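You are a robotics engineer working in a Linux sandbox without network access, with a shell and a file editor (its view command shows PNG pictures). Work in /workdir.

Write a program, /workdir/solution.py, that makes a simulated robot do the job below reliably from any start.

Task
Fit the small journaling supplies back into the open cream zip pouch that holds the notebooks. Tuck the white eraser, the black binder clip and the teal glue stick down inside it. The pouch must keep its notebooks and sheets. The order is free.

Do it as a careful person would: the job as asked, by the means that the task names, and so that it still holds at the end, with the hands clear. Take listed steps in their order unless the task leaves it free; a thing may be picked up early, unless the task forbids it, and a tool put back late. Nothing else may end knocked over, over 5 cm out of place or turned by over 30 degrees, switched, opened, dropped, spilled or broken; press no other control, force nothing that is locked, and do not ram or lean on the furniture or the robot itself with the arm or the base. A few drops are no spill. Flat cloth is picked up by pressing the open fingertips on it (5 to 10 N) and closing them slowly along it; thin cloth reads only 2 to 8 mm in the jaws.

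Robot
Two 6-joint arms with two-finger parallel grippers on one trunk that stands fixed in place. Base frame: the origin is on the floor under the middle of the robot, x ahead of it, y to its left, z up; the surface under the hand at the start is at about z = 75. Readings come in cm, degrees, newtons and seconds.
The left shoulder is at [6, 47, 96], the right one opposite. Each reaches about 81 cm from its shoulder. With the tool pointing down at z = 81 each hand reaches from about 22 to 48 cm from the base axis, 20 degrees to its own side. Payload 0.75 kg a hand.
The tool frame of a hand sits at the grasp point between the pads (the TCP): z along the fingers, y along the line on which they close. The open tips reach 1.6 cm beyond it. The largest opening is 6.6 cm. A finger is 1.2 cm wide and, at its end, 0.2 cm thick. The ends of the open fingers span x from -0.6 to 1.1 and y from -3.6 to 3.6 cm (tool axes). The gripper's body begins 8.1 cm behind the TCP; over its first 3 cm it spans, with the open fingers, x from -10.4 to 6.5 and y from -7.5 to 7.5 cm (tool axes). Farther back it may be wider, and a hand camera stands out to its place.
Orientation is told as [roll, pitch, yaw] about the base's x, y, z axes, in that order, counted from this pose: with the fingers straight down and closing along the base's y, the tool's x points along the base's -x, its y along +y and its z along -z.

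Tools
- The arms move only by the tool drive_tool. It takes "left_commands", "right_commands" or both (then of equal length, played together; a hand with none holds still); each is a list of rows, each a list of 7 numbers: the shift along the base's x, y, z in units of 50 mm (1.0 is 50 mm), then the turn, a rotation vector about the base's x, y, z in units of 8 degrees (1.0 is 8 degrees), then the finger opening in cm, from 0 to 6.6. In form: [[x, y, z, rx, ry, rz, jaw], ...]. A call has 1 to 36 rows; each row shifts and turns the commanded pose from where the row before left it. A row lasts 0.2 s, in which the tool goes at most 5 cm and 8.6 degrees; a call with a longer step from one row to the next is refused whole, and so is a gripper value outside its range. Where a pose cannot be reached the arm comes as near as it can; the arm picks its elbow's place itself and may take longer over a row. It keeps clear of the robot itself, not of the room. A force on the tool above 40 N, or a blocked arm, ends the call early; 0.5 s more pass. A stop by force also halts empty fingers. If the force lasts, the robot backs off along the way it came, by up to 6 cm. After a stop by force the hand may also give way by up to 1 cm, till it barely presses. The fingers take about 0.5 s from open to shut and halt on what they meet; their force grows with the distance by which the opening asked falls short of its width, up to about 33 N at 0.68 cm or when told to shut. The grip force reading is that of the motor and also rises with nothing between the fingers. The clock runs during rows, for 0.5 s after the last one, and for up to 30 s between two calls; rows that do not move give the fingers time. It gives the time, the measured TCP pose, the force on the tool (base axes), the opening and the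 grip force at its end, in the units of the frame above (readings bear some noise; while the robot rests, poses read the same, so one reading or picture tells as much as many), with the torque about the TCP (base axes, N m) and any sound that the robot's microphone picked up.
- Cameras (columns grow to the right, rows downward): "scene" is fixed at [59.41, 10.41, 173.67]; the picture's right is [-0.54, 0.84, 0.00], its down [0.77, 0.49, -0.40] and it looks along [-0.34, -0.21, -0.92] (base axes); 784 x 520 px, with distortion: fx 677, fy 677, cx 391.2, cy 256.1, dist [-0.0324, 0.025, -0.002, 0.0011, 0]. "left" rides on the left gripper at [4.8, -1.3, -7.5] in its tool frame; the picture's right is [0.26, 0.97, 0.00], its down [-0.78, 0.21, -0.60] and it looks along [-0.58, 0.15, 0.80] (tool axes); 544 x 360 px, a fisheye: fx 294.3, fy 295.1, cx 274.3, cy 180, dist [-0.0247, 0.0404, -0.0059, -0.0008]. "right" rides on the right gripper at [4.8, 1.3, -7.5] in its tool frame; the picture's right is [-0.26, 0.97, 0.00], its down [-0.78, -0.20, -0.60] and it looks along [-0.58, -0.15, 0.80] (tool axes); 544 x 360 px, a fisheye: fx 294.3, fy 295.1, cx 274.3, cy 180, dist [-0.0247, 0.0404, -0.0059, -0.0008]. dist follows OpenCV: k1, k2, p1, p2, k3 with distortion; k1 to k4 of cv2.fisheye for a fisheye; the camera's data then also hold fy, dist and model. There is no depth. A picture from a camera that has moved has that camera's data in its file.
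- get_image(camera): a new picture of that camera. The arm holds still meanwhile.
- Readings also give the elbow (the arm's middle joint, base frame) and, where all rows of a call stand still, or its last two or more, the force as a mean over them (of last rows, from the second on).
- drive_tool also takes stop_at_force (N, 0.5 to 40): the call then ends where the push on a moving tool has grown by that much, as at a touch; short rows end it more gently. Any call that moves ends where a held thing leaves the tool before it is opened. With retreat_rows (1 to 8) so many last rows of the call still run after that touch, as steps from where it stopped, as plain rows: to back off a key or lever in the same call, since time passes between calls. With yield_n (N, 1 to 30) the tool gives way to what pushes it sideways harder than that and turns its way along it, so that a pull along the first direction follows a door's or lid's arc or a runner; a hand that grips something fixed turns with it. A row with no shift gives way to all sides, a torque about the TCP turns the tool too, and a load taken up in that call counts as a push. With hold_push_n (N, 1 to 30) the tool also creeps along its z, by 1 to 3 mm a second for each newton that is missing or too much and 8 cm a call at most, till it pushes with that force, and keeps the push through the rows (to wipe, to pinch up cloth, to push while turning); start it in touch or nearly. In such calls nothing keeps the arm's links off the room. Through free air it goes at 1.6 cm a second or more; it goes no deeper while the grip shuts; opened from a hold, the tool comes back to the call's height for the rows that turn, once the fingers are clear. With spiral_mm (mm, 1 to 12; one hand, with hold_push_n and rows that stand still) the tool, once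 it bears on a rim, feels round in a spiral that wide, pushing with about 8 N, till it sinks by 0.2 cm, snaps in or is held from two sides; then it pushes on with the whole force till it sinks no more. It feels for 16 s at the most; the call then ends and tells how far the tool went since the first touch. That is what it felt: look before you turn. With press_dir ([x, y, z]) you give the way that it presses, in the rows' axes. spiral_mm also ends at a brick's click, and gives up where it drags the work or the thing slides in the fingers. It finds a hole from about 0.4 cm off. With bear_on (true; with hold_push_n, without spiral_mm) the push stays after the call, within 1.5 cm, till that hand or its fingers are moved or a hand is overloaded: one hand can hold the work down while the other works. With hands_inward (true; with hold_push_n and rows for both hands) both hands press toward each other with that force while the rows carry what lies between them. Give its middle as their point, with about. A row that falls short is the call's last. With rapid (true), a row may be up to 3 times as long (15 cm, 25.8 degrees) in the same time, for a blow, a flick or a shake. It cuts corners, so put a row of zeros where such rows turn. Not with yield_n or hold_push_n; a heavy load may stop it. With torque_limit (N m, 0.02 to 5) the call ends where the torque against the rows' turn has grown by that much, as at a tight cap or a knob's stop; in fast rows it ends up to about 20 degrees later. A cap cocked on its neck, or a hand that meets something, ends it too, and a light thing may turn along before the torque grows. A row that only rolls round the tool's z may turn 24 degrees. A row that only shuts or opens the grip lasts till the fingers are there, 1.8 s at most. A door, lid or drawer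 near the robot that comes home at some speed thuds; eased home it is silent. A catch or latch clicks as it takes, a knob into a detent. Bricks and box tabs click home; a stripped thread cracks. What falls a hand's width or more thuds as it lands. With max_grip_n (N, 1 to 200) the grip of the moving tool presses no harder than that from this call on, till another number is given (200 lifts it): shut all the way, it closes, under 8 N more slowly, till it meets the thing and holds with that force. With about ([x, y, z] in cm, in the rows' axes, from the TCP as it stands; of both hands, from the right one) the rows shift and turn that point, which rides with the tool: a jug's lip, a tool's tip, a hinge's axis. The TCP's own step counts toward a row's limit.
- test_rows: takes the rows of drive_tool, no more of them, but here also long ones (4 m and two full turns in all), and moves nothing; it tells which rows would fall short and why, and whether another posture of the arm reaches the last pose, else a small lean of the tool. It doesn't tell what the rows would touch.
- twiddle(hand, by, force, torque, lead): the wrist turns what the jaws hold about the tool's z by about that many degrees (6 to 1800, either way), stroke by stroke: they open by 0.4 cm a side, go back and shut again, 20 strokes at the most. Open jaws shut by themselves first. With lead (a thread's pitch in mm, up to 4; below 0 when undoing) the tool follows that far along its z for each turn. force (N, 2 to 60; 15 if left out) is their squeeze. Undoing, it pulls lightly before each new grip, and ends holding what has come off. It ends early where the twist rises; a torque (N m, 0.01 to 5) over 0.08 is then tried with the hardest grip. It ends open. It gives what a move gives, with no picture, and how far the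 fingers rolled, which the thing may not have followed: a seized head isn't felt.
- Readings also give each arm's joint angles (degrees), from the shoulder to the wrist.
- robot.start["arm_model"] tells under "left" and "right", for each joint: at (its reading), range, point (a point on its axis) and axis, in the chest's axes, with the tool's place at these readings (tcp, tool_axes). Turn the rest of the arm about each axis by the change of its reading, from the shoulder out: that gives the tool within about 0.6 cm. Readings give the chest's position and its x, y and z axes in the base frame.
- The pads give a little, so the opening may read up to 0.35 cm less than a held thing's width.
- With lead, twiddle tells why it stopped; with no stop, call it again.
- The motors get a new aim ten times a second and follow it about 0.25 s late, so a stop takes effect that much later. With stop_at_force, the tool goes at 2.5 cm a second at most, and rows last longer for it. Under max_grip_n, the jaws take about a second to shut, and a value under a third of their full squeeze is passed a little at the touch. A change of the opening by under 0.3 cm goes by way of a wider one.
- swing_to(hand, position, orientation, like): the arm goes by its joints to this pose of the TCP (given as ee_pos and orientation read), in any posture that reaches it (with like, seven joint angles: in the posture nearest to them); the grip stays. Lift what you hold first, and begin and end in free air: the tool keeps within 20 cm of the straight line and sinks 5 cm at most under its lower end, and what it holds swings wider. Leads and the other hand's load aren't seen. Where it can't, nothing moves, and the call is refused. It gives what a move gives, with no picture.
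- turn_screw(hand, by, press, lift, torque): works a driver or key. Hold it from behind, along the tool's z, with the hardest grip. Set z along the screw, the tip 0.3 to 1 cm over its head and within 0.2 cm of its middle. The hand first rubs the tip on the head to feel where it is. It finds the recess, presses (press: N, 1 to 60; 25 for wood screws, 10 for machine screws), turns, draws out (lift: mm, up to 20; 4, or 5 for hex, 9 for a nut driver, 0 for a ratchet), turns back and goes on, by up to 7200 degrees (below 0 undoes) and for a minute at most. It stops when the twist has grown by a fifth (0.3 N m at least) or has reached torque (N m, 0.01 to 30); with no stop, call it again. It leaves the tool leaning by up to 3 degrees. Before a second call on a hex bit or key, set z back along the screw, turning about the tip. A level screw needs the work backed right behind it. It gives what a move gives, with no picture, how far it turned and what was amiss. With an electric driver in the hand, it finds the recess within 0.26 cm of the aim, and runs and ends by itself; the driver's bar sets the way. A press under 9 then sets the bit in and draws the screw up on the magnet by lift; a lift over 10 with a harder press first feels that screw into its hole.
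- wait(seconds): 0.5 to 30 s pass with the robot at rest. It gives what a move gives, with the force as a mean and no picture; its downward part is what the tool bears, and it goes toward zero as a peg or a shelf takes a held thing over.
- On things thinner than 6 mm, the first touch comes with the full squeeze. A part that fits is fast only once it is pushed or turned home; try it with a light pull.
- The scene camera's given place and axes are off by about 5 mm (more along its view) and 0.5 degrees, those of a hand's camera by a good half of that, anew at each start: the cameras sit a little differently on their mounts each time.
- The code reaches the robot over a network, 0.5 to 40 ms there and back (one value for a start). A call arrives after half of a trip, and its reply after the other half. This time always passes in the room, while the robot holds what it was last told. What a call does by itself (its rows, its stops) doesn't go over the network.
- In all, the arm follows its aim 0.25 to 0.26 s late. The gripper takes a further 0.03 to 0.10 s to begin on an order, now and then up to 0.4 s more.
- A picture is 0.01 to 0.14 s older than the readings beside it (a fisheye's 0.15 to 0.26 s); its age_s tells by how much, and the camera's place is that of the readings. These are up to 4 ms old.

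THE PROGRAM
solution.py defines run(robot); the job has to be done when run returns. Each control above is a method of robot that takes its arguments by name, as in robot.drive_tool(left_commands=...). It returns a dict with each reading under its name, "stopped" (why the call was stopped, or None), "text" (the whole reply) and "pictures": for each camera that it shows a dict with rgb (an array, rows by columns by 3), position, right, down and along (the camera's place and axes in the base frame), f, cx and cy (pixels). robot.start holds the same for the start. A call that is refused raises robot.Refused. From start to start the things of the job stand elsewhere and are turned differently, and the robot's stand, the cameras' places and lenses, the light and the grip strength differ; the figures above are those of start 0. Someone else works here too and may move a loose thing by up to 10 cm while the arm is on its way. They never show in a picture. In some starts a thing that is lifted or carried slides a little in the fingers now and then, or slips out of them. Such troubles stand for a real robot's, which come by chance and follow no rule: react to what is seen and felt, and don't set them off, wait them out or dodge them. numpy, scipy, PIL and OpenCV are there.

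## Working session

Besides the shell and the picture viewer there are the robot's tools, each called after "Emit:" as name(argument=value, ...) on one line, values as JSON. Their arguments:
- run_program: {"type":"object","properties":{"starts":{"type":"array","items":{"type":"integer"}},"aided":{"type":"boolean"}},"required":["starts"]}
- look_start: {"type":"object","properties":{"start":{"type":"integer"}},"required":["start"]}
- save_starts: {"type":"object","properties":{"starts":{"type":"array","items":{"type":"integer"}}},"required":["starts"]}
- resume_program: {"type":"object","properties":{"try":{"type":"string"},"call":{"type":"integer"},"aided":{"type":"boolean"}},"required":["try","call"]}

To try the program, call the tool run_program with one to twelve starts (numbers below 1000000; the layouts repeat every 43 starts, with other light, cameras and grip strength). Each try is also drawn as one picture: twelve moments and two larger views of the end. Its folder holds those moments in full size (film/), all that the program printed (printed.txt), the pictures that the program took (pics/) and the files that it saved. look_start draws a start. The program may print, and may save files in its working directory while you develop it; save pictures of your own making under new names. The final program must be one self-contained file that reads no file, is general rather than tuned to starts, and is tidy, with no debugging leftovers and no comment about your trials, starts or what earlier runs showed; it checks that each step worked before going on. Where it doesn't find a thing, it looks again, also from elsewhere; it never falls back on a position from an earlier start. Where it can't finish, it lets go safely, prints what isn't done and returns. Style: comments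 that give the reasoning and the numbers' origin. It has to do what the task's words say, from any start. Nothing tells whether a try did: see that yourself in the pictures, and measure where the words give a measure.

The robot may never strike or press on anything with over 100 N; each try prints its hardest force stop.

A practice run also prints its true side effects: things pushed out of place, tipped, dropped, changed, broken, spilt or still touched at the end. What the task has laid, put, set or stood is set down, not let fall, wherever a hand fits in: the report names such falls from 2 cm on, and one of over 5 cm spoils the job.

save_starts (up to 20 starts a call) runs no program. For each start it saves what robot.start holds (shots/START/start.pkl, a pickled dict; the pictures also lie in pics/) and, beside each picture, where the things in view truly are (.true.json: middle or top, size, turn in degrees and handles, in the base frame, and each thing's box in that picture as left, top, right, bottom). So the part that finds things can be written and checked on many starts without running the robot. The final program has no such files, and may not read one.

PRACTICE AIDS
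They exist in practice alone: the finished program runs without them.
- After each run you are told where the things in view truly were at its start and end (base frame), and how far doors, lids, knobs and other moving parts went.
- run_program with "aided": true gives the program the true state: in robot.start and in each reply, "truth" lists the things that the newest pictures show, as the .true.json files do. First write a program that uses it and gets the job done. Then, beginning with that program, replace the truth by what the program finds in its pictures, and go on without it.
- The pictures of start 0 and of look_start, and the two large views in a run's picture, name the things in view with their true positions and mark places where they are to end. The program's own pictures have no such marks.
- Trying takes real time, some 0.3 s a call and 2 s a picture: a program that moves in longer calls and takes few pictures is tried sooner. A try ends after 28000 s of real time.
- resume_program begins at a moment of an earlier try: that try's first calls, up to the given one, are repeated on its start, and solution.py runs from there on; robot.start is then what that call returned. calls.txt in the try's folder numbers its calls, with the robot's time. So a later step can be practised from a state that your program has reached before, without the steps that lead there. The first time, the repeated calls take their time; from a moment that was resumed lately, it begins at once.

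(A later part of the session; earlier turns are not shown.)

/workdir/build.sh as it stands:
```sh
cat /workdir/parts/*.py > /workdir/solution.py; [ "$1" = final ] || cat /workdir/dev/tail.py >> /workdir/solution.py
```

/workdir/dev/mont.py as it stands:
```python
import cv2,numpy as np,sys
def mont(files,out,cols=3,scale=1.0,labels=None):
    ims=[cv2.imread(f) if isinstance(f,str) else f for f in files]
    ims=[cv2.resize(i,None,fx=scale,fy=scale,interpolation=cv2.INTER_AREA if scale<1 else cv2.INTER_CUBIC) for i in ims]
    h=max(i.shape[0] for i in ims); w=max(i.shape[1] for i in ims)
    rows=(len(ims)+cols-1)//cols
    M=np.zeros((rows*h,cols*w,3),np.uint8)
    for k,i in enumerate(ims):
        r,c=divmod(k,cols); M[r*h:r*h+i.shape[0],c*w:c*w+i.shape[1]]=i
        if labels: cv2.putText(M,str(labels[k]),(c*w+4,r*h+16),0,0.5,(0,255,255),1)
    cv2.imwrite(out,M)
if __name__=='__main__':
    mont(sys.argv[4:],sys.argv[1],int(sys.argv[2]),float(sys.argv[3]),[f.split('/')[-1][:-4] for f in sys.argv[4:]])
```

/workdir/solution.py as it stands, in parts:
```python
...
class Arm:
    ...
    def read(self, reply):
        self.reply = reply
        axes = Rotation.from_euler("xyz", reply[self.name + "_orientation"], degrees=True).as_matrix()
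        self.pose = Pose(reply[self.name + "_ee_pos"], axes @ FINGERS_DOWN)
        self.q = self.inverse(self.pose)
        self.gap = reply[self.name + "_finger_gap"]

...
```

```bash
cd /workdir && cat parts/50_job.py; cat dev/tail.py
```

```text
# ---------------------------------------------------------------- grasps

class Trouble(Exception):
    """A step did not work; the job tidies up and tries again."""


def standing(pose):
    return abs(pose.axes[2, 0]) > 0.7


class Grasp:
    """A way to take a thing: the tool's pose, the opening, and how awkward it is."""

    def __init__(self, pose, opening, cost, back):
        self.pose, self.opening, self.cost = pose, opening, cost
        self.back = back    # from the grasp to where the approach begins


def grasps(supply, pose, for_pouch):
    """The grasps of a thing at this pose.

    The gaps in the pouch are slits, so each thing has to go in end first, hanging below the
    fingers. One that lies is taken at its near end with the hand tilted by about 40 degrees;
    rolled over and tilted by 50, the hand then holds it upright and its camera looks down.
    Grasps that are not for the pouch only serve to move a thing to a better place."""
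    length = supply.size[0]
    if standing(pose):
        for heading, (tilt, cost) in product(range(0, 360, 10), ((50, 0), (58, 3)) if for_pouch else ((50, 0), (20, 2), (0, 2))):
            # 1 cm below the top the pads lie on the cap's straight side, and stay above the rim later.
            tcp = pose.origin + (length / 2 - 1.0) * UP + 0.05 * level(heading)
            yield Grasp(Pose(tcp, hand_axes(heading, tilt, tilt > 45)), OPEN, cost, 6 * UP)
        return
    width = supply.extent(pose.axes, level(pose.heading + 90))
    if for_pouch:    # the clip only by its spine: the thin handles have to lead the way
        holds = [(0, 0.6 - length / 2)] + [(180, length / 2 - 0.6)] * (supply is not CLIP)
        tilts, leans = ((38, 0), (32, 3)), [0]
    else:
        holds = list(product((0, 180), [-1.8] if supply is CLIP else [0, -1.8, 1.8]))
        tilts, leans = ((15, 0), (0, 1), (30, 1), (-15, 3)), (0, -12, 12)
    for (flip, along), (tilt, cost), skew, lean, spare in product(holds, tilts, (0, -14, 14), leans, (3.8, 2.0)):
        heading, opening = pose.heading + flip + skew, min(OPEN, width + spare)
        axes = turn(level(heading) * lean) @ hand_axes(heading, tilt)
        tcp = pose.place([along, 0, 0]) - axes @ [0.35, 0, 1.0]    # the middle of the pads' last 1.2 cm
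        tips = grid_points([-0.2, 1.0], [-opening / 2, opening / 2], [1.6]) @ axes.T
        yield Grasp(Pose(at_height(tcp, TABLE + 0.1 - tips[:, 2].min()), axes), opening,
                    cost + abs(skew) / 2 + abs(lean) + 3 * (3.8 - spare) + abs(along) * (not for_pouch),
                    5 * UP - level(heading) * max(tilt, 0) / 12)    # so that the camera keeps the thing in view


class Load:
    """A thing in the jaws; its pose is in tool axes."""

    def __init__(self, supply, pose):
        self.supply, self.pose = supply, pose
        self.corners = pose.place(supply.corners)
        self.down = pose.axes[:, 0] * np.sign(pose.axes[:, 0] @ pose.origin)
        self.foot = pose.origin + self.down * supply.size[0] / 2
        self.tilt = bearing([self.down[2], -self.down[0]])    # of the hand, when the thing hangs upright


# ---------------------------------------------------------------- the job

# Support for an outline, from 0 to 1: the real thing gets 0.45 or more from close by,
# clutter and glare 0.35 or less. The pouch is soft and matches its model less closely.
SURE, LIKELY, POUCH_SURE = 0.42, 0.28, 0.3
# Where to look from above when the scene camera gives no lead: each look takes in 25 by 30 cm.
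SURVEY = [np.array([x, y, TABLE + 1]) for x, y in product((30, 48), (0, -22, 22, -40, 40))]

# The way in, in the pouch's x and y. The notebooks fill its middle. The glue stick fits the gap
# between their near ends (x = -7.2) and the beak. The flat things fit between the sheets
# (y = -2.8) and the right wall, which gives way when the thing's foot pushes it from inside.
# Each has a point where the mouth is wide, points to try one after the other, and a final one.
ROUTES = {GLUE: ((-5.3, 0.2), [(-8.8, 0.2), (-9.2, 0.2), (-9.6, 0.2)], (-8.7, 0.2)),
          ERASER: ((0.8, -0.6), [(0.8, -3.4), (0.8, -3.8), (0.8, -4.2), (0.8, -4.6)], (0.8, -3.1)),
          CLIP: ((-3.2, -0.3), [(-3.2, -3.4), (-3.2, -3.8), (-3.2, -4.2), (-3.2, -4.6)], (-3.2, -3.1))}
SLIDE_HEIGHT = BOOKS + 0.8    # of the foot while it moves sideways: over the books, under the rim
RELEASE_HEIGHT = RIM - 0.1    # of the TCP: the fingertips are then 0.5 cm above the books


class Job:
    def __init__(self, robot):
        self.robot = robot
        self.arms = [Arm(robot, "left"), Arm(robot, "right")]
        self.pouch = None
        self.on_table = {}    # supply: the pose at which it was last seen
        self.scene = None

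    # ------------------------------------------------------------ finding

    def look_at_scene(self):
        for arm in self.arms:
            if not arm.load:
                arm.park()
        self.scene = Picture(self.robot.get_image(camera="scene")["pictures"]["scene"])

    def look_down(self, spot):
        """A picture of this spot from as close and as steep as a hand can safely get."""
        choices = []
        for arm, swivel, (tilt, camera_up) in product(self.arms, range(-90, 91, 30), ((-20, False), (0, False), (35, True), (50, True))):
            axes = hand_axes(bearing(spot - arm.shoulder) + swivel, tilt, camera_up)
            pose = Pose(UP * (CLEAR_HEIGHT - arm.lowest(Pose(np.zeros(3), axes))), axes)
            camera = pose @ arm.mount
            ray = camera.axes @ [0, -0.25, 1]    # the fingers hide the picture's lower half
            ray *= (spot[2] - camera.origin[2]) / ray[2]
            pose = pose.shifted(spot - camera.origin - ray)
            if arm.ease(pose) > 0 and pose.origin[0] > 15:
                choices.append((np.linalg.norm(ray) - 0.2 * min(arm.ease(pose), 15) + 0.02 * abs(swivel), arm, pose))
        if choices:
            _, arm, pose = min(choices, key=lambda choice: choice[0])
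            self.travel(arm, pose)
            return arm.look()

    def find_pouch(self):
        pictures = chain([self.scene], (self.look_down(at_height(spot + 10 * AHEAD, RIM)) for spot in SURVEY[5:]))
        for picture in filter(None, pictures):
            seen = search(picture, POUCH_SHAPE, POUCH_REST, 3)[0]
            if seen.quality > POUCH_SURE:
                self.pouch = Pose.upright(at_height(seen.pose.origin, RIM), seen.pose.heading)
                return
        if not self.pouch:
            raise Trouble("the pouch is not to be seen")

    def candidates(self, picture, supply):
        """Sightings of a supply, the best first, set level on the table. Not in or on the pouch."""
        found = []
        for rank, rest in enumerate(supply.rests):
            for seen in search(picture, supply.shape, rest, 7 - 3 * rank):
                ray = seen.pose.origin - picture.camera.origin
                spot = picture.camera.origin + ray * (rest.origin[2] - picture.camera.origin[2]) / ray[2]
                seen.pose = Pose.upright(at_height(spot, 0), 0 if standing(rest) else seen.pose.heading) @ rest
                seen.quality -= 0.05 * rank
                if (min(block.distance(spot) for block in [PLATFORM, *pouch_blocks(self.pouch)]) > 0.5
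                        and min(np.linalg.norm(spot - arm.shoulder) for arm in self.arms) < 76):
                    found.append(seen)
        return sorted(found, key=lambda seen: -seen.quality)

    def locate(self, supply):
        """Leads come from the scene camera; only a hand's close look is believed."""
        self.look_at_scene()
        self.find_pouch()
        from_scene = [seen.pose.origin for seen in self.candidates(self.scene, supply)[:3] if seen.quality > 0.15]
        leads, visited = from_scene + SURVEY, []
        while leads and len(visited) < 18:
            spot = leads.pop(0)
            if any(np.linalg.norm((spot - other)[:2]) < 4 for other in visited):
                continue
            visited.append(spot)
            picture = self.look_down(spot)
            for seen in self.candidates(picture, supply)[:1] if picture else []:
                if seen.quality > SURE and np.linalg.norm((seen.pose.origin - spot)[:2]) < 10:
                    self.note_neighbours(picture, supply, seen.pose)
                    # The scene camera is the better judge of where that is among the obstacles.
                    near = [lead for lead in from_scene if np.linalg.norm(lead - seen.pose.origin) < 3]
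                    return Pose(near[0], seen.pose.axes) if near else seen.pose
                if seen.quality > LIKELY:
                    leads.insert(0, seen.pose.origin)
        raise Trouble("it is not to be seen")

    def note_neighbours(self, picture, supply, pose):
        self.on_table = {other: seen.pose for other in ROUTES if other is not supply
                         for seen in self.candidates(picture, other)[:1]
                         if seen.quality > SURE and np.linalg.norm(seen.pose.origin - pose.origin) > 2}

    # ------------------------------------------------------------ planning

    def clearance(self, points):
        things = [Block(pose, -supply.size / 2, supply.size / 2) for supply, pose in self.on_table.items()]
        return min(block.distance(points) for block in [PLATFORM, *pouch_blocks(self.pouch), *things])

    def comfort(self, arm, grasp):
        """How much room the joints and the hand have all along the approach; None if too little."""
        start = grasp.pose.shifted(grasp.back)
        ease = min(arm.ease(grasp.pose), arm.ease(start), arm.ease(arm.raised(start)) + 6)
        if ease < 3:
            return None
        outline = np.vstack([HAND_BODY, finger_points(grasp.opening)])
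        room = self.clearance(np.vstack([grasp.pose.shifted(shift).place(outline) for shift in (0, grasp.back / 2, grasp.back, 4 * UP)]))
        return min(ease, 15) + 8 * min(room, 2.5) - grasp.cost if room > 0.6 else None

    def hanging_axes(self, arm, load):
        """Tool axes that hold the load upright over the pouch, or None where the arm cannot.

        The flat things have to face the wall. The round one may face any way, best aslant,
        where the fingers leave most of the mouth in view."""
        entry, tries, _ = ROUTES[load.supply]
        best_heading, swivels = (55, range(-40, 45, 10)) if load.supply is GLUE else (88, (0, -8, 8, -16))
        choices = []
        for swivel, steeper in product(swivels, (0, 5)):
            axes = hand_axes(self.pouch.heading - arm.side * (best_heading + swivel), np.clip(load.tilt, 42, 60) + steeper, True)
            poses = [Pose(self.pouch.place([*spot, 0]) + UP * rise - axes @ load.foot, axes)
                     for spot, rise in ((entry, 2.5), (tries[0], -7))]
            ease = min(map(arm.ease, [*poses, self.lookout(load, axes)]))
            if ease > 1:
                choices.append((min(ease, 12) - abs(swivel) / (10 if load.supply is GLUE else 3) - steeper, axes))
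        return max(choices, key=lambda choice: choice[0])[1] if choices else None

    def lookout(self, load, axes):
        """Short of the pouch by so much that its whole mouth shows above the fingers."""
        short = level(bearing(axes[:, 2])) * (10 if load.supply is GLUE else 8)
        return Pose(self.pouch.place([-1.5, 0, CLEAR_HEIGHT - RIM]) - short - axes @ load.foot, axes)

    def plans(self, supply, pose, for_pouch, plain=False):
        """(comfort, arm, grasp), the best first."""
        found, reaches = [], {}
        for arm, grasp in product(self.arms, grasps(supply, pose, for_pouch)):
            if plain and grasp.cost > 3:
                continue
            load = Load(supply, grasp.pose.inverse() @ pose)
            key = arm, round(load.tilt / 3)
            if for_pouch and key not in reaches:
                reaches[key] = self.hanging_axes(arm, load) is not None
            if reaches.get(key, True) and (comfort := self.comfort(arm, grasp)) is not None:
                found.append((comfort, arm, grasp))
        return sorted(found, key=lambda plan: -plan[0])

    def free_spots(self, near):
        """Bare table in front of the robot, where the scene picture shows no sharp edge; nearest first."""
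        disc = grid_points(np.arange(-4.5, 5, 0.3), np.arange(-4.5, 5, 0.3), [0]).reshape(32, 32, 3)
        sharpness = np.linalg.norm(self.scene.layer(1.5)[1][..., :2], axis=-1)
        spots = [at_height(near, TABLE), *grid_points(range(27, 44, 4), range(-24, 25, 6), [TABLE])]
        costs = [np.linalg.norm((spot - near)[:2]) / 4 + 150 * (sample(sharpness, self.scene.pixels(spot + disc)) > 0.6).mean()
                 * (np.linalg.norm((spot - near)[:2]) > 3) for spot in spots]
        return [spots[index] for index in np.argsort(costs) if self.clearance(spots[index] + 0.5 * UP) > 6.5]

    def plan_move(self, supply, pose):
        """A grasp, and a pose to set the thing down at from which it can be taken for the pouch."""
        moves = self.plans(supply, pose, False)
        moves = [plan for arm in self.arms for flip in (True, False)
                 for plan in [plan for plan in moves if plan[1] is arm and (plan[2].pose.axes[:, 1] @ pose.axes[:, 1] > 0) == flip][:2]]
        best = None
        for rank, spot in enumerate(self.free_spots(pose.origin)):
            for spin in range(0, 360, 360 if standing(pose) else 30):
                target = Pose(at_height(spot, pose.origin[2]), turn(UP * spin) @ pose.axes)
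                for comfort, arm, grasp in moves:
                    there = target @ pose.inverse() @ grasp.pose
                    after = self.comfort(arm, Grasp(there, grasp.opening, 0, 4 * UP))
                    if after is not None and (plans := self.plans(supply, target, True, plain=True)):
                        merit = comfort + after + 2 * plans[0][0] - rank / 2
                        if not best or merit > best[0]:
                            best = merit, arm, grasp, there
            if best and rank > 8:
                break
        return best[1:] if best else None

    # ------------------------------------------------------------ handling

    def travel(self, arm, goal):
        for other in self.arms:
            if other is not arm:
                other.park()
        arrived = arm.swing(arm.inverse(arm.raised(goal))) and arm.line(goal, step=2)
        self.check_grip(arm)
        if not arrived:
            raise Trouble("the arm was stopped on its way")

    def check_grip(self, arm):
        if arm.load and arm.gap < 0.6:
            arm.load = None
            raise Trouble("it slipped out of the fingers")

    def take(self, supply, pose, arm, grasp):
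        """Close in under the hand's camera, which errs just as the fingers do, and grip."""
        grip = pose.inverse() @ grasp.pose
        arm.jaw = grasp.opening
        self.travel(arm, grasp.pose.shifted(grasp.back))
        planned = pose.origin
        for share, doubt in ((0.4, 1.3), (0, 0.5), (0, 0.3)):
            seen = refit(arm.look(), supply.shape, pose, doubt, doubt, 1 + doubt, 1 + 4 * doubt, 5000)
            if seen.quality < LIKELY + 0.05 or np.linalg.norm(seen.pose.origin - planned) > 4:
                raise Trouble("it is no longer where it was")
            pose = seen.pose
            goal = (pose @ grip).shifted(share * grasp.back)
            if arm.miss(goal) > 0.3 and not arm.line(goal, step=1.0 if share else 0.4):
                raise Trouble("the fingers met something")
        arm.set_jaws(0)
        held = arm.pose.inverse() @ pose
        # The jaws draw it to their middle and turn it square to the pads.
        square = np.argmax(np.abs(held.axes[1]))
        twist = np.cross(held.axes[:, square] * np.sign(held.axes[1, square]), LEFT) if supply is not GLUE else held.axes[1, 0] * np.cross(LEFT, held.axes[:, 0])
        held = Pose(held.origin * [1, 0, 1], turn(np.degrees(twist)) @ held.axes)
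        width = supply.size[1 if supply is GLUE else square]
        if not width - 0.65 < arm.gap < width + 0.25:    # the pads give by up to 0.35 cm
            raise Trouble("the grip is not sound")
        arm.load = Load(supply, held)
        arm.line(arm.pose.shifted(3 * UP), step=1)
        self.check_grip(arm)

    def let_go(self, arm):
        """Open just enough to free the thing, and draw back along the fingers."""
        arm.load = None
        arm.set_jaws(min(OPEN, arm.gap + 0.9))
        back = -arm.pose.axes[:, 2]
        arm.line(arm.pose.shifted(2 * back + UP), arm.pose.shifted(3 * back + 5 * UP), step=1)

    def set_down(self, arm, goal):
        self.travel(arm, goal.shifted(2 * UP))
        arm.line(goal.shifted(-2 * UP), step=0.5, give=0.6)
        self.let_go(arm)

    def fetch(self, supply):
        """The arm that now holds the supply ready for the pouch, or None if it only moved it."""
        pose = self.locate(supply)
        direct = self.plans(supply, pose, True)
        move = None if direct and direct[0][0] > 12 else self.plan_move(supply, pose)
        if move:
            arm, grasp, there = move
            self.take(supply, pose, arm, grasp)
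            self.set_down(arm, there)
            return None
        if not direct:
            raise Trouble("no hand can get at it")
        _, arm, grasp = direct[0]
        self.take(supply, pose, arm, grasp)
        return arm

    def check_load(self, arm, picture):
        """It may have slid or turned in the jaws: see where it is now."""
        self.check_grip(arm)
        load, axes = arm.load, arm.pose.axes.T
        seen = fit(picture.unmasked(), load.supply.shape, arm.pose @ load.pose,
                   axes * [[0.4], [0.25], [0.4]], axes * [[1], [3], [1]])
        if seen.quality > LIKELY:
            arm.load = Load(load.supply, arm.pose.inverse() @ seen.pose)

    def sight_pouch(self, arm):
        """From the lookout: the pouch's pose in this arm's own reckoning, true near the load's foot."""
        for _ in range(3):
            axes = self.hanging_axes(arm, arm.load)
            if axes is None:
                raise Trouble("the pouch is out of this arm's reach")
            self.travel(arm, self.lookout(arm.load, axes))
            picture = arm.look()
            self.check_load(arm, picture)
            seen = refit(picture, POUCH_SHAPE, self.pouch, 1.2, 1.0, 2.5, 3, 6000)
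            if seen.quality > POUCH_SURE and seen.in_view > 0.6:
                return axes, seen.pose
            self.look_at_scene()
            self.find_pouch()
        raise Trouble("the pouch does not show clearly")

    def tuck(self, arm):
        entry, tries, final = ROUTES[arm.load.supply]
        axes, seen = self.sight_pouch(arm)
        # The tilt of the seen pouch is the arm's error. Level it about the foot, whose place in it is known.
        foot = arm.pose.place(arm.load.foot)
        pouch = Pose.upright(foot - turn(UP * seen.heading) @ seen.local(foot), seen.heading)

        def foot_at(spot, height):
            return Pose(pouch.place([*spot, height - RIM]) - axes @ arm.load.foot, axes)

        arm.line(foot_at(entry, CLEAR_HEIGHT), foot_at(entry, RIM + 0.6), step=1.5)
        self.check_load(arm, arm.look())
        arm.settle(foot_at(entry, SLIDE_HEIGHT), step=0.6)
        for spot in tries:
            arm.settle(foot_at(spot, SLIDE_HEIGHT), within=0.3, tries=2, step=0.5)
            if arm.line(foot_at(spot, BOOKS - 2), step=0.45, give=0.75):
                break
            self.check_grip(arm)
            arm.settle(foot_at(spot, SLIDE_HEIGHT), within=0.3, tries=2, step=0.5)
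        else:
            arm.line(foot_at(entry, SLIDE_HEIGHT), step=0.5)
            raise Trouble("it finds no gap")
        arm.line(foot_at(final, RELEASE_HEIGHT + (axes @ arm.load.foot)[2]), step=0.6, give=1.2)
        self.let_go(arm)

    def recover(self):
        for arm in self.arms:
            if not arm.load and arm.jaw < OPEN:
                arm.set_jaws(min(OPEN, max(arm.jaw, arm.gap + 1.5)))
            arm.rise()

    def stow(self, supply):
        for _ in range(7):
            try:
                arm = next((arm for arm in self.arms if arm.load), None) or self.fetch(supply)
                if arm:
                    self.tuck(arm)
                    return True
            except (Trouble, self.robot.Refused) as trouble:
                print(f"{supply.name}: {trouble}")
                self.recover()
        return False


def run(robot):
    job = Job(robot)
    # The glue stick goes first: once the others have pushed the notebooks about, its gap squeezes it out.
    left_out = [supply.name for supply in (GLUE, ERASER, CLIP) if not job.stow(supply)]
    job.look_at_scene()
    print("Not in the pouch: " + ", ".join(left_out) if left_out else "All three are in the pouch.")


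# ======== development logging (not part of the solution)
import builtins, pickle, time as _time
_LOG=open('log.txt','w'); _REC=[]; _S={'n':0,'truth':{},'pic':None,'job':None}
def log(*a): builtins.print(*a,file=_LOG,flush=True)
def print(*a): builtins.print(*a); log('!!',*a)
_NAMES={id(GLUE_SHAPE):'glue stick',id(ERASER_SHAPE):'eraser',id(CLIP_SHAPE):'binder clip',id(POUCH_SHAPE):'canvas zip pouch'}
def _pp(p): return (p.origin.copy(),p.axes.copy())
def _tpouch():
    t=_S['truth'].get('canvas zip pouch')
    if t: k=np.array(t['corners']); return Pose.upright(at_height(t['centre'],0),bearing(k[0]-k[1]+k[3]-k[2]))
def _where(n):
    t=_S['now'].get(n); P=_tpouch()
    return '' if not(t and P) else f"{n[:2]}{P.local(t['centre']).round(1)} t{t.get('tilt')} {t.get('foot_top_z')}"
class _Robot:
    def __init__(s,r): s.r=r; s.start=r.start; s.Refused=r.Refused; s.t=0
    def drive_tool(s,**k):
        _S['n']+=1; o=s.r.drive_tool(**k); s.t=o['time_s']
        if o['stopped']: log('STOP',_S['n'],o['stopped'])
        return o
    def get_image(s,camera):
        _S['n']+=1; o=s.r.get_image(camera=camera); _S['pic']=f"{_S['n']:03d}_{camera}"
        _S['now']={t['name']:t for t in o.get('truth',[])}; _S['truth'].update(_S['now'])
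        arm=[a for a in _S['job'].arms if a.name==camera]
        _REC.append(dict(kind='pic',pic=_S['pic'],truth=_S['now'],gap=arm[0].gap if arm else None,tool=_pp(arm[0].pose) if arm else None)); return o
_pinit=Picture.__init__
def _pi(s,*a): _pinit(s,*a); s.name=_S['pic']
Picture.__init__=_pi
_search,_fit=search,fit; _depth=[0]
def search(picture,shape,rest,count):
    _depth[0]+=1; r=_search(picture,shape,rest,count); _depth[0]-=1; n=_NAMES[id(shape)]; t=_S['now'].get(n)
    _REC.append(dict(kind='search',pic=picture.name,name=n,rest=_pp(rest),found=[(_pp(x.pose),x.quality,x.in_view) for x in r]))
    return r
def fit(picture,shape,guess,shifts,turns,effort=3000):
    r=_fit(picture,shape,guess,shifts,turns,effort)
    if not _depth[0]:
        n=_NAMES[id(shape)]; who=__import__('sys')._getframe(1).f_code.co_name; who=__import__('sys')._getframe(2).f_code.co_name if who=='refit' else who
        _REC.append(dict(kind='fit',who=who,pic=picture.name,name=n,guess=_pp(guess),shifts=shifts,turns=turns,effort=effort,pose=_pp(r.pose),q=r.quality,v=r.in_view))
        log(f'  {picture.name} {who} {n[:2]} q{r.quality:.2f} v{r.in_view:.2f} d{guess.local(r.pose.origin).round(1)} w{(turn_between(guess.axes,r.pose.axes)@guess.axes).round()}')
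    return r
def _wrap(cls,name,before=None,after=None):
    f=getattr(cls,name)
    def g(s,*a,**k):
        if before: before(s,*a,**k)
        r=f(s,*a,**k)
        if after: after(r,s,*a,**k)
        return r
    setattr(cls,name,g)
def _cand(r,s,picture,supply):
    t=_S['now'].get(supply.name)
    log(f'  {picture.name} cand {supply.name[:2]}',' '.join(f"{x.quality:.2f}@{x.pose.origin[:2].round().astype(int)}"+('*' if t and np.linalg.norm((x.pose.origin-t['centre'])[:2])<4 else '') for x in r[:3]), f"true {t['centre']} {t['yaw']}" if t and supply is _S.get('sup') else '')
_wrap(Job,'candidates',after=_cand)
_wrap(Job,'locate',before=lambda s,sup:(_S.update(sup=sup),log(f'== {sup.name} t={s.robot.t}')),after=lambda r,s,sup:log('  located',r.origin.round(1),round(r.heading)))
_wrap(Job,'take',before=lambda s,sup,p,a,g:log(f'take {a.name} hd{bearing(g.pose.axes[:,2]):.0f} tilt{np.degrees(np.arccos(-g.pose.axes[2,2])):.0f} open{g.opening:.1f} cost{g.cost:.1f} comfort{s.comfort(a,g):.0f} q{a.inverse(g.pose).round()}'),
      after=lambda r,s,sup,p,a,g:log(f'  taken gap {a.gap} foot{a.load.foot.round(1)} tilt{a.load.tilt:.0f}'))
_wrap(Job,'set_down',before=lambda s,a,g:log('set_down',g.origin.round()))
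_wrap(Job,'plan_move',before=lambda *a:_S.update(c=_time.process_time()),after=lambda r,*a:log('  plan_move',bool(r),round(_time.process_time()-_S['c'],1),'s'))
def _sp(r,s,a):
    seen=r[1]; foot=a.pose.place(a.load.foot); _S['P']=Pose.upright(foot-turn(UP*seen.heading)@seen.local(foot),seen.heading); log(f'tuck {a.name} q{a.q.round()} tilt{a.load.tilt:.0f} foot{a.load.foot.round(1)}'); _S['in']=a; _state(a,False)
def _state(a,look=True):
    if not a.load or not _S['truth'] and not _S.get('P'): return
    if look and _S['truth']: a.look()
    L=a.load; P=_S['P']; T=a.pose@L.pose
    log(f"   believed centre{(P.local(T.origin)+RIM*UP).round(1)} foot{(P.local(a.pose.place(L.foot))+RIM*UP).round(1)} | {_where(L.supply.name)} "+(' '.join(f"{m[:2]}{_tpouch().local(_S['now'][m]['centre'])[1]:.1f}" for m in ('kraft card','grey notebook','yellow notebook') if m in _S['now']) if _tpouch() else ''))
_wrap(Job,'sight_pouch',after=_sp)
_wrap(Arm,'settle',after=lambda r,a,*x,**k:_S.get('in') is a and _state(a))
_wrap(Arm,'line',after=lambda r,a,*x,**k:k.get('give') and (log('   sink',r),_S.get('in') is a and _state(a)))
def _done(r,s,a):
    _S['in']=None
    if _S['truth']: a.look(); log('  END',' | '.join(filter(None,map(_where,('glue stick','eraser','binder clip')))),_S['truth']['canvas zip pouch']['centre'])
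_wrap(Job,'tuck',after=_done)
_wrap(Job,'recover',before=lambda s:_S.update({'in':None}))
_wrap(Job,'__init__',after=lambda r,s,robot:_S.update(job=s))
_run=run
def run(robot):
    _S['now']={}
    try: _run(_Robot(robot))
    finally: pickle.dump(_REC,open('rec.pkl','wb')); log('cpu',round(_time.process_time()))
```

```bash
cd /workdir && sh build.sh && python -c "import ast;ast.parse(open('solution.py').read())" && cat dev/lib.py && ls runs | tail -5
```

```text
import glob,json,pickle,sys,time
sys.path.insert(0,'/workdir/dev')
for _f in sorted(glob.glob('/workdir/parts/*.py')): exec(compile(open(_f).read(),_f,'exec'))
from mont import mont
from cam import truths
def shot(path):
    p=json.load(open(path+'.json')); p['rgb']=cv2.imread(path+'.png')[...,::-1].copy(); return p
def tool_of(sh,side):
    "tool pose from the camera's pose"
    r=np.array([.26*side,.97,0]); d=np.array([-.78,.205*side,-.6]); a=np.array([-.58,.15*side,.8])
    u,_,v=np.linalg.svd(np.array([r,d,a]).T); mount=Pose([4.83,-1.28*side,-7.54],u@v)
    u,_,v=np.linalg.svd(np.transpose([sh['right'],sh['down'],sh['along']])); return Pose(sh['position'],u@v)@mount.inverse()
def pic(path,gap=None):
    sh=shot(path)
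    if 'scene' in path or gap is None: return Picture(sh)
    T=tool_of(sh,1 if 'left' in path else -1); F=finger_points(gap)
    P=Picture(sh,[T.place(F[F[:,1]*s>0]) for s in (-1,1)]); P.tool=T; return P
def draw(P,shape,pose,size,out=300,also=(),centre=None,text=''):
    c=pose.origin if centre is None else centre
    a,b=P.pixels(c); k=P.pixels_per_cm(c)*size/out
    im=cv2.warpAffine(np.uint8(P.rgb[...,::-1]),np.array([[k,0,a-out/2*k],[0,k,b-out/2*k]]),(out,out),flags=cv2.INTER_CUBIC|cv2.WARP_INVERSE_MAP)
    for p,col in [*((q,(255,128,0)) for q in also),(pose,(0,255,0))]:
        pts=shape.outline(p.local(P.camera.origin),90 if size<16 else 160)[0]
        for u in (P.pixels(p.place(pts))-[a,b])/k+out/2: cv2.circle(im,tuple(np.int32(u*16)),14,col,-1,cv2.LINE_AA,4)
    cv2.putText(im,text,(3,out-5),0,.45,(0,255,255),1)
    return im
def true_pose(t):
    n=t['name']
    if n=='glue stick': return Pose(t['centre'],turn(LEFT*90))
    if n=='canvas zip pouch':
        k=np.array(t['corners']); return Pose.upright(at_height(t['centre'],75),bearing(k[0]-k[1]+k[3]-k[2]))
    return Pose.upright(t['centre'],t['yaw']+(90 if n=='binder clip' else 0))
017_start31
017_start42
017_start57
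018_start35
018_start9
```

Emit:
run_program(starts=[0,3], aided=true)

```text
start 0: the program ran to its end; ended at 1537 s after 743 calls; force stops 3, the hardest at 40 N; side effects: yellow notebook was pushed out of place; sticker album was pushed out of place; grey notebook was pushed out of place; memo book was pushed out of place; pouch was pushed out of place; sticker sheet was pushed out of place; picture: runs/019_start0/film.png
truly, at the start (base frame, cm): glue stick middle [35.1, 12.5, 79.8], turned 152.0 degrees; canvas zip pouch middle [57.1, -15.5, 80.8]; eraser middle [39.0, -5.3, 75.6], turned 21.0 degrees; binder clip middle [36.7, -11.7, 75.8], turned -101.0 degrees; sticker sheet middle [56.3, -18.0, 80.7], its own corners [[50.5, -17.3, 75.1], [62.0, -18.9, 75.1], [62.1, -18.5, 86.2], [50.6, -17.0, 86.2]], 10% lying open; sticker sheet middle [56.3, -17.8, 80.5], its own corners [[50.2, -17.1, 75.1], [62.3, -18.7, 75.1], [62.4, -18.5, 85.9], [50.3, -16.9, 85.9]], 10% lying open; kraft card middle [56.6, -18.2, 80.7], its own corners [[52.2, -17.8, 75.1], [61.1, -18.9, 75.1], [61.1, -18.5, 86.3], [52.2, -17.4, 86.3]], 12% lying open; grey notebook middle [57.0, -17.0, 80.2], turned 83.0 degrees; grey notebook cover middle [57.1, -16.2, 80.3], turned to -0.0 degrees (shut 0.0, open 180.0); yellow notebook cover middle [57.8, -14.9, 80.7], turned to 0.0 degrees (shut 0.0, open 180.0); yellow notebook middle [57.7, -15.6, 80.8], turned 82.0 degrees; white memo book middle [57.9, -14.0, 80.3], turned -90.0 degrees; white memo book cover middle [58.0, -13.3, 80.4], turned to -0.0 degrees (shut 0.0, open 180.0); black sticker album cover middle [57.9, -12.8, 80.0], turned to -0.0 degrees (shut 0.0, open 180.0); black sticker album middle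 [57.9, -13.1, 79.9], turned -97.0 degrees; zip pull middle [65.9, -17.8, 87.7], turned to -5.5 degrees (shut 0.0, open 25.0)
truly, at the end (base frame, cm): glue stick middle [28.4, -43.5, 76.3], turned -130.0 degrees; canvas zip pouch middle [56.3, -11.5, 77.7]; eraser middle [39.4, -5.2, 75.6], turned 139.0 degrees; binder clip middle [36.7, -11.7, 75.8], turned -101.0 degrees
truly, parts that move: grey notebook cover turns from 0 (shut) to 180 (open) degrees: -0 at the start, -0 to -0 on the way, -0 at the end; yellow notebook cover turns from 0 (shut) to 180 (open) degrees: 0 at the start, 0 to 0 on the way, -0 at the end; white memo book cover turns from 0 (shut) to 180 (open) degrees: -0 at the start, -0 to -0 on the way, -0 at the end; black sticker album cover turns from 0 (shut) to 180 (open) degrees: -0 at the start, -0 to 0.4 on the way, 0.4 at the end; zip pull turns from 0 (shut) to 25 (open) degrees: -5.5 at the start, -5.5 to 25 on the way, 23.9 at the end; key ring turns from 0 (shut) to 120 (open) degrees: -3.5 at the start, -14.4 to 9.9 on the way, 8.7 at the end; lobster clasp turns from 0 (shut) to 110 (open) degrees: -1.4 at the start, -1.4 to 17.3 on the way, 17.3 at the end; swivel eye turns from 0 (shut) to 175 (open) degrees: -14.2 at the start, -14.2 to -14.2 on the way, -14.2 at the end
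eraser: the grip is not sound
eraser: the grip is not sound
eraser: it is no longer where it was
eraser: it is no longer where it was
eraser: it slipped out of the fingers
eraser: it is no longer where it was
binder clip: it is not to be seen
binder clip: it is not to be seen
binder clip: it is not to be seen
binder clip: it is not to be seen
binder clip: it is not to be seen
binder clip: it is not to be seen
binder clip: it is not to be seen
Not in the pouch: eraser, binder clip

start 3: the program ran to its end; ended at 1128 s after 586 calls; force stops 1, the hardest at 40 N; side effects: none; picture: runs/019_start3/film.png
truly, at the start (base frame, cm): glue stick middle [34.6, 3.3, 79.8], turned 26.0 degrees; canvas zip pouch middle [57.1, -5.5, 80.8]; eraser middle [32.2, -20.8, 75.6], turned -65.0 degrees; binder clip middle [35.0, -42.1, 75.8], turned 72.0 degrees; index card middle [39.8, 61.0, 75.0], its own corners [[36.1, 66.2, 75.0], [36.1, 55.7, 75.0], [43.5, 55.7, 75.0], [43.5, 66.2, 75.0]], 100% lying open; chipboard card middle [55.0, 48.0, 75.1], turned -86.0 degrees; sketch pad middle [51.0, 64.0, 75.4], turned -90.0 degrees; rubber stamp middle [69.5, 45.0, 78.9], turned -82.0 degrees; ink pad middle [71.0, 56.5, 75.8], turned -90.0 degrees; pen middle [46.0, -32.1, 76.0], turned -142.0 degrees; mesh pen pouch middle [48.2, -33.5, 76.5]; brush pen middle [48.7, -32.7, 76.1], turned 43.0 degrees; highlighter middle [50.9, -33.7, 76.5], turned 43.0 degrees; pink sticker book cover middle [49.4, -28.4, 75.5], turned to -0.0 degrees (shut 0.0, open 180.0); rubber stamp middle [76.0, 45.5, 78.9], turned -96.0 degrees; pink sticker book middle [49.3, -28.3, 75.2], turned -45.0 degrees
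truly, at the end (base frame, cm): glue stick middle [48.9, -4.2, 80.8], turned 100.0 degrees; canvas zip pouch middle [57.0, -5.5, 80.6]; eraser middle [56.8, -10.1, 78.1], turned -102.0 degrees; binder clip middle [35.0, -42.1, 75.8], turned 72.0 degrees
truly, parts that move: pink sticker book cover turns from 0 (shut) to 180 (open) degrees: -0 at the start, -0 to -0 on the way, -0 at the end; white memo book cover turns from 0 (shut) to 180 (open) degrees: -0 at the start, -0 to -0 on the way, -0 at the end; grey notebook cover turns from 0 (shut) to 180 (open) degrees: -0 at the start, -0 to -0 on the way, -0 at the end; yellow notebook cover turns from 0 (shut) to 180 (open) degrees: 0 at the start, 0 to 0 on the way, -0 at the end; zip pull turns from 0 (shut) to 25 (open) degrees: -5.5 at the start, -7.2 to 25 on the way, 25 at the end; lobster clasp turns from 0 (shut) to 110 (open) degrees: -1.4 at the start, -12.1 to -1.4 on the way, -12 at the end; key ring turns from 0 (shut) to 120 (open) degrees: -3.5 at the start, -24.8 to -2.6 on the way, -21.4 at the end; black sticker album cover turns from 0 (shut) to 180 (open) degrees: -0 at the start, -0 to -0 on the way, -0 at the end
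eraser: it slipped out of the fingers
eraser: it is no longer where it was
eraser: the grip is not sound
binder clip: it is not to be seen
binder clip: it is no longer where it was
binder clip: it is no longer where it was
binder clip: it is no longer where it was
binder clip: it is not to be seen
binder clip: it is not to be seen
binder clip: it is no longer where it was
Not in the pouch: binder clip
```

```bash
cd /workdir && cut -c1-190 runs/019_start0/log.txt | head -150
```

```text
== glue stick t=0
  003_scene cand gl 0.59@[34 12]* 0.22@[ 59 -43] 0.22@[ 45 -37] true [35.1, 12.5, 79.8] 152.0
  006_left cand gl 0.75@[35 13]* 0.56@[37 -5] 0.41@[40 -4] true [35.1, 12.5, 79.8] 152.0
  006_left cand er 0.72@[39 -5]* 0.47@[39 -4]* 0.47@[67 36] 
  006_left cand bi 0.33@[71 38] 0.21@[51 -8] 0.20@[39 -1] 
  located [34.  12.2 79.8] 0
take right hd40 tilt50 open6.6 cost0.0 comfort35 q[  72.   48.   73.  -61.   27. -100.]
  010_right take gl q0.76 v1.00 d[-1.   0.8  0.8] w[-0. -2. -1.]
  012_right take gl q0.76 v1.00 d[-0.   0.1 -0.2] w[-2.  0.  0.]
  014_right take gl q0.77 v1.00 d[ 0.1 -0.1 -0.2] w[ 0.  0. -0.]
  taken gap 2.11 foot[-7.2 -0.   5.5] tilt50
  022_right check_load gl q0.60 v1.00 d[ 0.  -0.   0.1] w[0. 0. 0.]
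  022_right sight_pouch ca q0.61 v0.84 d[ 0.1  0.2 -1.1] w[1. 1. 1.]
tuck right q[12. 13. 99. 56. 50. 93.] tilt50 foot[-7.2  0.   5.5]
   believed centre[-4.  -9.8 96.6] foot[-4.  -9.7 91.7] | gl[-3.8 -9.9 95.2] t3 [90.3, 100.1] kr-2.7 gr-1.5 ye-0.0
  024_right check_load gl q0.63 v1.00 d[0.1 0.  0. ] w[ 0. -0. -0.]
   believed centre[-5.1  0.4 92.6] foot[-5.1  0.5 87.8] | gl[-5.3  0.1 91.3] t4 [86.3, 96.2] kr-2.6 gr-1.5 ye0.1
   believed centre[-8.7  0.2 91.1] foot[-8.7  0.2 86.3] | gl[-2.7 -6.3 90.4] t33 [85.5, 95.3] kr-0.1 gr-0.1 ye0.4
   sink True
   believed centre[-8.9 -0.1 88.4] foot[-8.9 -0.1 83.6] | gl[-2.6 -6.6 87.6] t33 [82.7, 92.5] kr-0.1 gr-0.1 ye0.4
   sink False
   believed centre[-9.   0.2 84.6] foot[-9.1  0.2 79.7] | gl[-2.9 -6.5 84. ] t39 [79.3, 88.7] kr0.6 gr-0.2 ye0.3
  END gl[ 10.5 -44.9  76.2] t90 [74.6, 77.9] | er[-13.8 -12.1  75.6] t0 [75.0, 76.2] | bi[ -9.3 -17.2  75.8] t0 [75.0, 76.7] [56.3, -11.5, 77.7]
== eraser t=73.5
  054_scene cand er 0.49@[ 23 -44] 0.39@[ 41 -44] 0.37@[ 58 -45] true [39.0, -5.3, 75.6] 21.0
  068_right cand er 0.55@[ 24 -44] 0.37@[ 50 -47] 0.35@[ 48 -42] true [39.0, -5.3, 75.6] 21.0
  068_right cand gl 0.40@[ 22 -44]* 0.34@[ 24 -44]* 0.29@[ 52 -46] 
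  068_right cand bi 0.29@[ 51 -51] 0.27@[ 24 -41] 0.23@[ 20 -47] 
  located [ 22.6 -44.   75.6] 158
  plan_move True 2.8 s
take right hd158 tilt15 open6.0 cost3.0 comfort31 q[  2.  11. 149.  11.  34.  15.]
  071_right take er q0.55 v1.00 d[-0.  -0.7  2.3] w[1. 3. 1.]
  073_right take er q0.57 v1.00 d[-0.1 -0.2 -0.1] w[0. 1. 0.]
  075_right take er q0.58 v1.00 d[ 0.1 -0.2 -0.3] w[0. 0. 0.]
STOP 76 stopped in row 1 (right hand): the force on the tool passed its limit at 40 N (the readings are from after the stop); the commanded pose is now the measured one
!! eraser: the grip is not sound
== eraser t=134.4
  080_scene cand er 0.53@[ 22 -44] 0.39@[ 41 -44] 0.37@[ 48 -46] true [39.0, -5.3, 75.6] 21.0
  094_right cand er 0.52@[ 24 -45] 0.38@[ 50 -47] 0.34@[ 42 -47] true [39.0, -5.3, 75.6] 21.0
  094_right cand gl 0.43@[ 24 -45]* 0.39@[ 22 -44]* 0.29@[ 52 -45] 
  094_right cand bi 0.32@[ 52 -50] 0.31@[ 19 -40] 0.29@[ 19 -46] 
  located [ 22.5 -44.4  75.6] 159
  plan_move True 1.9 s
take right hd159 tilt15 open6.0 cost1.8 comfort10 q[   0.   12.  147.    9.   36. -167.]
  097_right take er q0.62 v1.00 d[-1.5 -0.2  1.8] w[-1.  1. -1.]
  099_right take er q0.60 v1.00 d[-0.1 -0.1 -0. ] w[-1. -0. -0.]
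  101_right take er q0.56 v1.00 d[ 0.2 -0.1 -0.3] w[-2.  0.  0.]
STOP 102 stopped in row 1 (right hand): the force on the tool passed its limit at 40 N (the readings are from after the stop); the commanded pose is now the measured one
!! eraser: the grip is not sound
STOP 103 stopped in row 1 (right hand): the force on the tool passed its limit at 40 N (the readings are from after the stop); the commanded pose is now the measured one
== eraser t=195.3
  106_scene cand er 0.56@[ 21 -40] 0.52@[ 24 -41] 0.39@[ 41 -44] true [39.0, -5.3, 75.6] 21.0
  120_right cand er 0.54@[ 21 -26] 0.51@[ 20 -27] 0.46@[ 33 -53] true [39.0, -5.3, 75.6] 21.0
  123_right cand er 0.58@[ 24 -41] 0.55@[40 -5]* 0.47@[ 27 -42] true [39.0, -5.3, 75.6] 21.0
  126_right cand er 0.45@[ 41 -47] 0.43@[ 41 -46] 0.37@[ 50 -45] true [39.0, -5.3, 75.6] 21.0
  126_right cand gl 0.25@[ 37 -42] 0.21@[ 43 -45] 0.21@[ 40 -46] 
  126_right cand bi 0.48@[ 35 -12]* 0.29@[ 62 -40] 0.29@[ 54 -48] 
  located [ 40.6 -44.5  76.1] -137
  plan_move True 3.1 s
take right hd43 tilt30 open6.0 cost1.0 comfort33 q[  -9.   21.  137.   83.   24. -131.]
  129_right take er q0.38 v1.00 d[1.4 0.3 0.3] w[ 3. -0.  1.]
  131_right take er q0.34 v1.00 d[-0.2 -0.1 -0.1] w[1. 0. 1.]
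  133_right take er q0.19 v1.00 d[-0.2 -0.   0. ] w[1. 0. 1.]
!! eraser: it is no longer where it was
== eraser t=263.4
  137_scene cand er 0.57@[ 21 -40] 0.53@[ 24 -41] 0.40@[ 41 -44] true [39.0, -5.3, 75.6] 21.0
  151_right cand er 0.58@[ 49 -11] 0.54@[ 22 -40] 0.53@[ 26 -42] true [39.0, -5.3, 75.6] 21.0
  154_right cand er 0.64@[39 -6]* 0.39@[ 55 -36] 0.38@[ 50 -35] true [39.0, -5.3, 75.6] 21.0
  157_right cand er 0.73@[40 -6]* 0.55@[ 51 -35] 0.43@[39 -7]* true [39.0, -5.3, 75.6] 21.0
  157_right cand gl 0.44@[41 -6] 0.41@[37 -7] 0.23@[36 -8] 
  157_right cand bi 0.40@[70 54] 0.30@[67 40] 0.29@[ 38 -12]* 
  located [39.6 -5.9 75.6] -159
  plan_move True 3.8 s
take right hd21 tilt15 open6.0 cost0.0 comfort35 q[ 54.  42.  84. -12.  41.  40.]
  160_right take er q0.78 v1.00 d[ 0.5 -1.   0.5] w[ 1. -5.  1.]
  162_right take er q0.76 v1.00 d[-0. -0.  0.] w[ 1.  0. -1.]
  164_right take er q0.76 v1.00 d[ 0.  -0.1 -0. ] w[0. 0. 0.]
  taken gap 2.08 foot[-3.1  0.   1.7] tilt76
set_down [40. -6. 77.]
   sink False
== eraser t=346.9
  182_scene cand er 0.56@[ 21 -40] 0.53@[ 24 -41] 0.40@[ 41 -44] true [39.4, -5.2, 75.6] 139.0
  196_right cand er 0.56@[ 23 -40] 0.55@[ 20 -25] 0.51@[ 20 -26] true [39.4, -5.2, 75.6] 139.0
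  196_right cand gl 0.51@[ 24 -41]* 0.48@[ 20 -26] 0.36@[ 24 -41]* 
  196_right cand bi 0.50@[ 37 -55] 0.31@[ 23 -36] 0.18@[ 45 -39] 
  located [ 20.7 -39.8  75.6] 155
  plan_move True 2.7 s
take right hd155 tilt15 open6.0 cost1.8 comfort32 q[  12.   10.  150.   17.   33. -158.]
  199_right take er q0.18 v1.00 d[-1.9 -0.3  1.4] w[-1. -2. -7.]
!! eraser: it is no longer where it was
== eraser t=403.8
  203_scene cand er 0.57@[ 26 -43] 0.40@[ 41 -44] 0.37@[ 58 -45] true [39.4, -5.2, 75.6] 139.0
  217_right cand er 0.52@[ 30 -46] 0.36@[ 42 -47] 0.36@[ 50 -47] true [39.4, -5.2, 75.6] 139.0
  217_right cand gl 0.46@[ 29 -45]* 0.34@[ 29 -46]* 0.22@[ 45 -38] 
  217_right cand bi 0.30@[ 42 -45] 0.26@[ 53 -49] 0.26@[ 32 -43] 
  located [ 29.8 -46.1  75.6] 141
  plan_move True 3.4 s
take right hd141 tilt15 open6.0 cost0.0 comfort35 q[  -5.   17.  136.   13.   40. -157.]
  220_right take er q0.60 v1.00 d[ 0.2 -0.   1.8] w[-3.  1.  1.]
  222_right take er q0.61 v1.00 d[ 0.2 -0.1 -0.1] w[-1.  1. -0.]
  224_right take er q0.61 v1.00 d[ 0.2 -0.1 -0.1] w[-1. -0.  0.]
STOP 227 stopped in row 4 (right hand): the held thing left the tool; the commanded pose is now the measured one
!! eraser: it slipped out of the fingers
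== eraser t=467.3
  231_scene cand er 0.57@[ 26 -43] 0.48@[ 29 -46] 0.40@[ 41 -44] true [39.4, -5.2, 75.6] 139.0
  245_right cand er 0.40@[ 52 -45] 0.38@[ 44 -44] 0.35@[ 43 -44] true [39.4, -5.2, 75.6] 139.0
  248_right cand er 0.39@[ 46 -40] 0.35@[ 49 -34] 0.32@[ 48 -46] true [39.4, -5.2, 75.6] 139.0
  251_right cand er 0.42@[ 41 -47] 0.40@[ 76 -44] 0.39@[ 41 -45] true [39.4, -5.2, 75.6] 139.0
  254_right cand er 0.68@[ 44 -39] 0.46@[ 41 -46] 0.38@[ 43 -39] true [39.4, -5.2, 75.6] 139.0
  254_right cand gl 0.54@[ 45 -38] 0.43@[ 42 -50] 0.35@[ 43 -42] 
  254_right cand bi 0.31@[ 30 -47] 0.29@[ 72 -48] 0.26@[ 32 -40] 
  located [ 43.7 -39.4  75.6] 45
  plan_move True 2.8 s
take right hd-135 tilt15 open6.0 cost0.0 comfort28 q[ 15.  34. 101.  -9.  58. 156.]
  257_right take er q0.58 v0.72 d[1.4 0.1 0.1] w[0. 1. 1.]
  259_right take er q0.33 v1.00 d[ 1.  -0.2  0.7] w[-0. -0.  0.]
!! eraser: it is no longer where it was
== binder clip t=536.6
  263_scene cand bi 0.39@[ 36 -12]* 0.33@[ 31 -44] 0.27@[ 56 -40] true [36.7, -11.7, 75.8] -101.0
  277_right cand bi 0.35@[ 44 -48] 0.27@[ 49 -43] 0.20@[47 -8] true [36.7, -11.7, 75.8] -101.0
  280_right cand bi 0.28@[ 46 -44] 0.27@[ 50 -45] 0.23@[ 57 -44] true [36.7, -11.7, 75.8] -101.0
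  283_right cand bi 0.29@[ 56 -42] 0.26@[ 38 -52] 0.26@[ 51 -45] true [36.7, -11.7, 75.8] -101.0
  286_right cand bi 0.27@[ 55 -19] 0.23@[ 75 -51] 0.21@[ 60 -38] true [36.7, -11.7, 75.8] -101.0
  290_left cand bi 0.45@[ 37 -10]* 0.35@[ 73 -33] 0.32@[ 43 -41] true [36.7, -11.7, 75.8] -101.0
  294_right cand bi 0.37@[ 38 -13]* 0.32@[ 45 -47] 0.22@[ 48 -11] true [36.7, -11.7, 75.8] -101.0
  298_left cand bi 0.28@[62 47] 0.25@[39 -4] 0.23@[47 -8] true [36.7, -11.7, 75.8] -101.0
  301_left cand bi 0.24@[65 46] 0.22@[70 49] 0.22@[70 42] true [36.7, -11.7, 75.8] -101.0
  304_left cand bi 0.33@[51 53] 0.33@[62 49] 0.20@[42 46] true [36.7, -11.7, 75.8] -101.0
  307_left cand bi 0.30@[67 53] 0.27@[49 39] 0.22@[42 54] true [36.7, -11.7, 75.8] -101.0
  310_left cand bi 0.24@[66 53] 0.23@[61 57] 0.20@[66 46] true [36.7, -11.7, 75.8] -101.0
  313_left cand bi 0.44@[ 37 -11]* 0.39@[ 49 -11] 0.34@[56 -6] true [36.7, -11.7, 75.8] -101.0
  317_right cand bi 0.41@[ 38 -13]* 0.29@[ 50 -53] 0.25@[ 58 -42] true [36.7, -11.7, 75.8] -101.0
  321_left cand bi 0.27@[61 46] 0.25@[61 -3] 0.21@[45 49] true [36.7, -11.7, 75.8] -101.0
  325_right cand bi 0.34@[ 49 -42] 0.30@[ 58 -44] 0.23@[ 76 -52] true [36.7, -11.7, 75.8] -101.0
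  329_left cand bi 0.34@[41 54] 0.26@[61 48] 0.24@[65 43] true [36.7, -11.7, 75.8] -101.0
  332_left cand bi 0.28@[42 58] 0.24@[58 50] 0.24@[57 57] true [36.7, -11.7, 75.8] -101.0
!! binder clip: it is not to be seen
== binder clip t=676.4
  334_scene cand bi 0.39@[ 36 -12]* 0.34@[ 31 -44] 0.29@[ 56 -40] true [36.7, -11.7, 75.8] -101.0
  348_right cand bi 0.37@[ 38 -12]* 0.36@[ 44 -48] 0.25@[ 50 -42] true [36.7, -11.7, 75.8] -101.0
  351_right cand bi 0.30@[ 56 -42] 0.26@[ 39 -52] 0.23@[ 42 -45] true [36.7, -11.7, 75.8] -101.0
  354_right cand bi 0.24@[ 76 -51] 0.22@[ 52 -21] 0.20@[ 60 -38] true [36.7, -11.7, 75.8] -101.0
  358_left cand bi 0.50@[ 37 -10]* 0.31@[ 43 -41] 0.30@[ 74 -33] true [36.7, -11.7, 75.8] -101.0
  362_right cand bi 0.38@[ 38 -13]* 0.33@[ 45 -47] 0.24@[ 48 -11] true [36.7, -11.7, 75.8] -101.0
  366_left cand bi 0.28@[62 47] 0.22@[38 -3] 0.22@[47 -8] true [36.7, -11.7, 75.8] -101.0
  369_left cand bi 0.30@[63 50] 0.21@[42 46] 0.18@[47 49] true [36.7, -11.7, 75.8] -101.0
  372_left cand bi 0.25@[70 49] 0.24@[65 47] 0.20@[66 54] true [36.7, -11.7, 75.8] -101.0
  375_left cand bi 0.39@[ 50 -11] 0.31@[54 -8] 0.28@[39 -4] true [36.7, -11.7, 75.8] -101.0
  379_right cand bi 0.30@[72 38] 0.25@[77 43] 0.22@[67 30] true [36.7, -11.7, 75.8] -101.0
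  383_left cand bi 0.27@[65 35] 0.26@[57 50] 0.25@[73 43] true [36.7, -11.7, 75.8] -101.0
```

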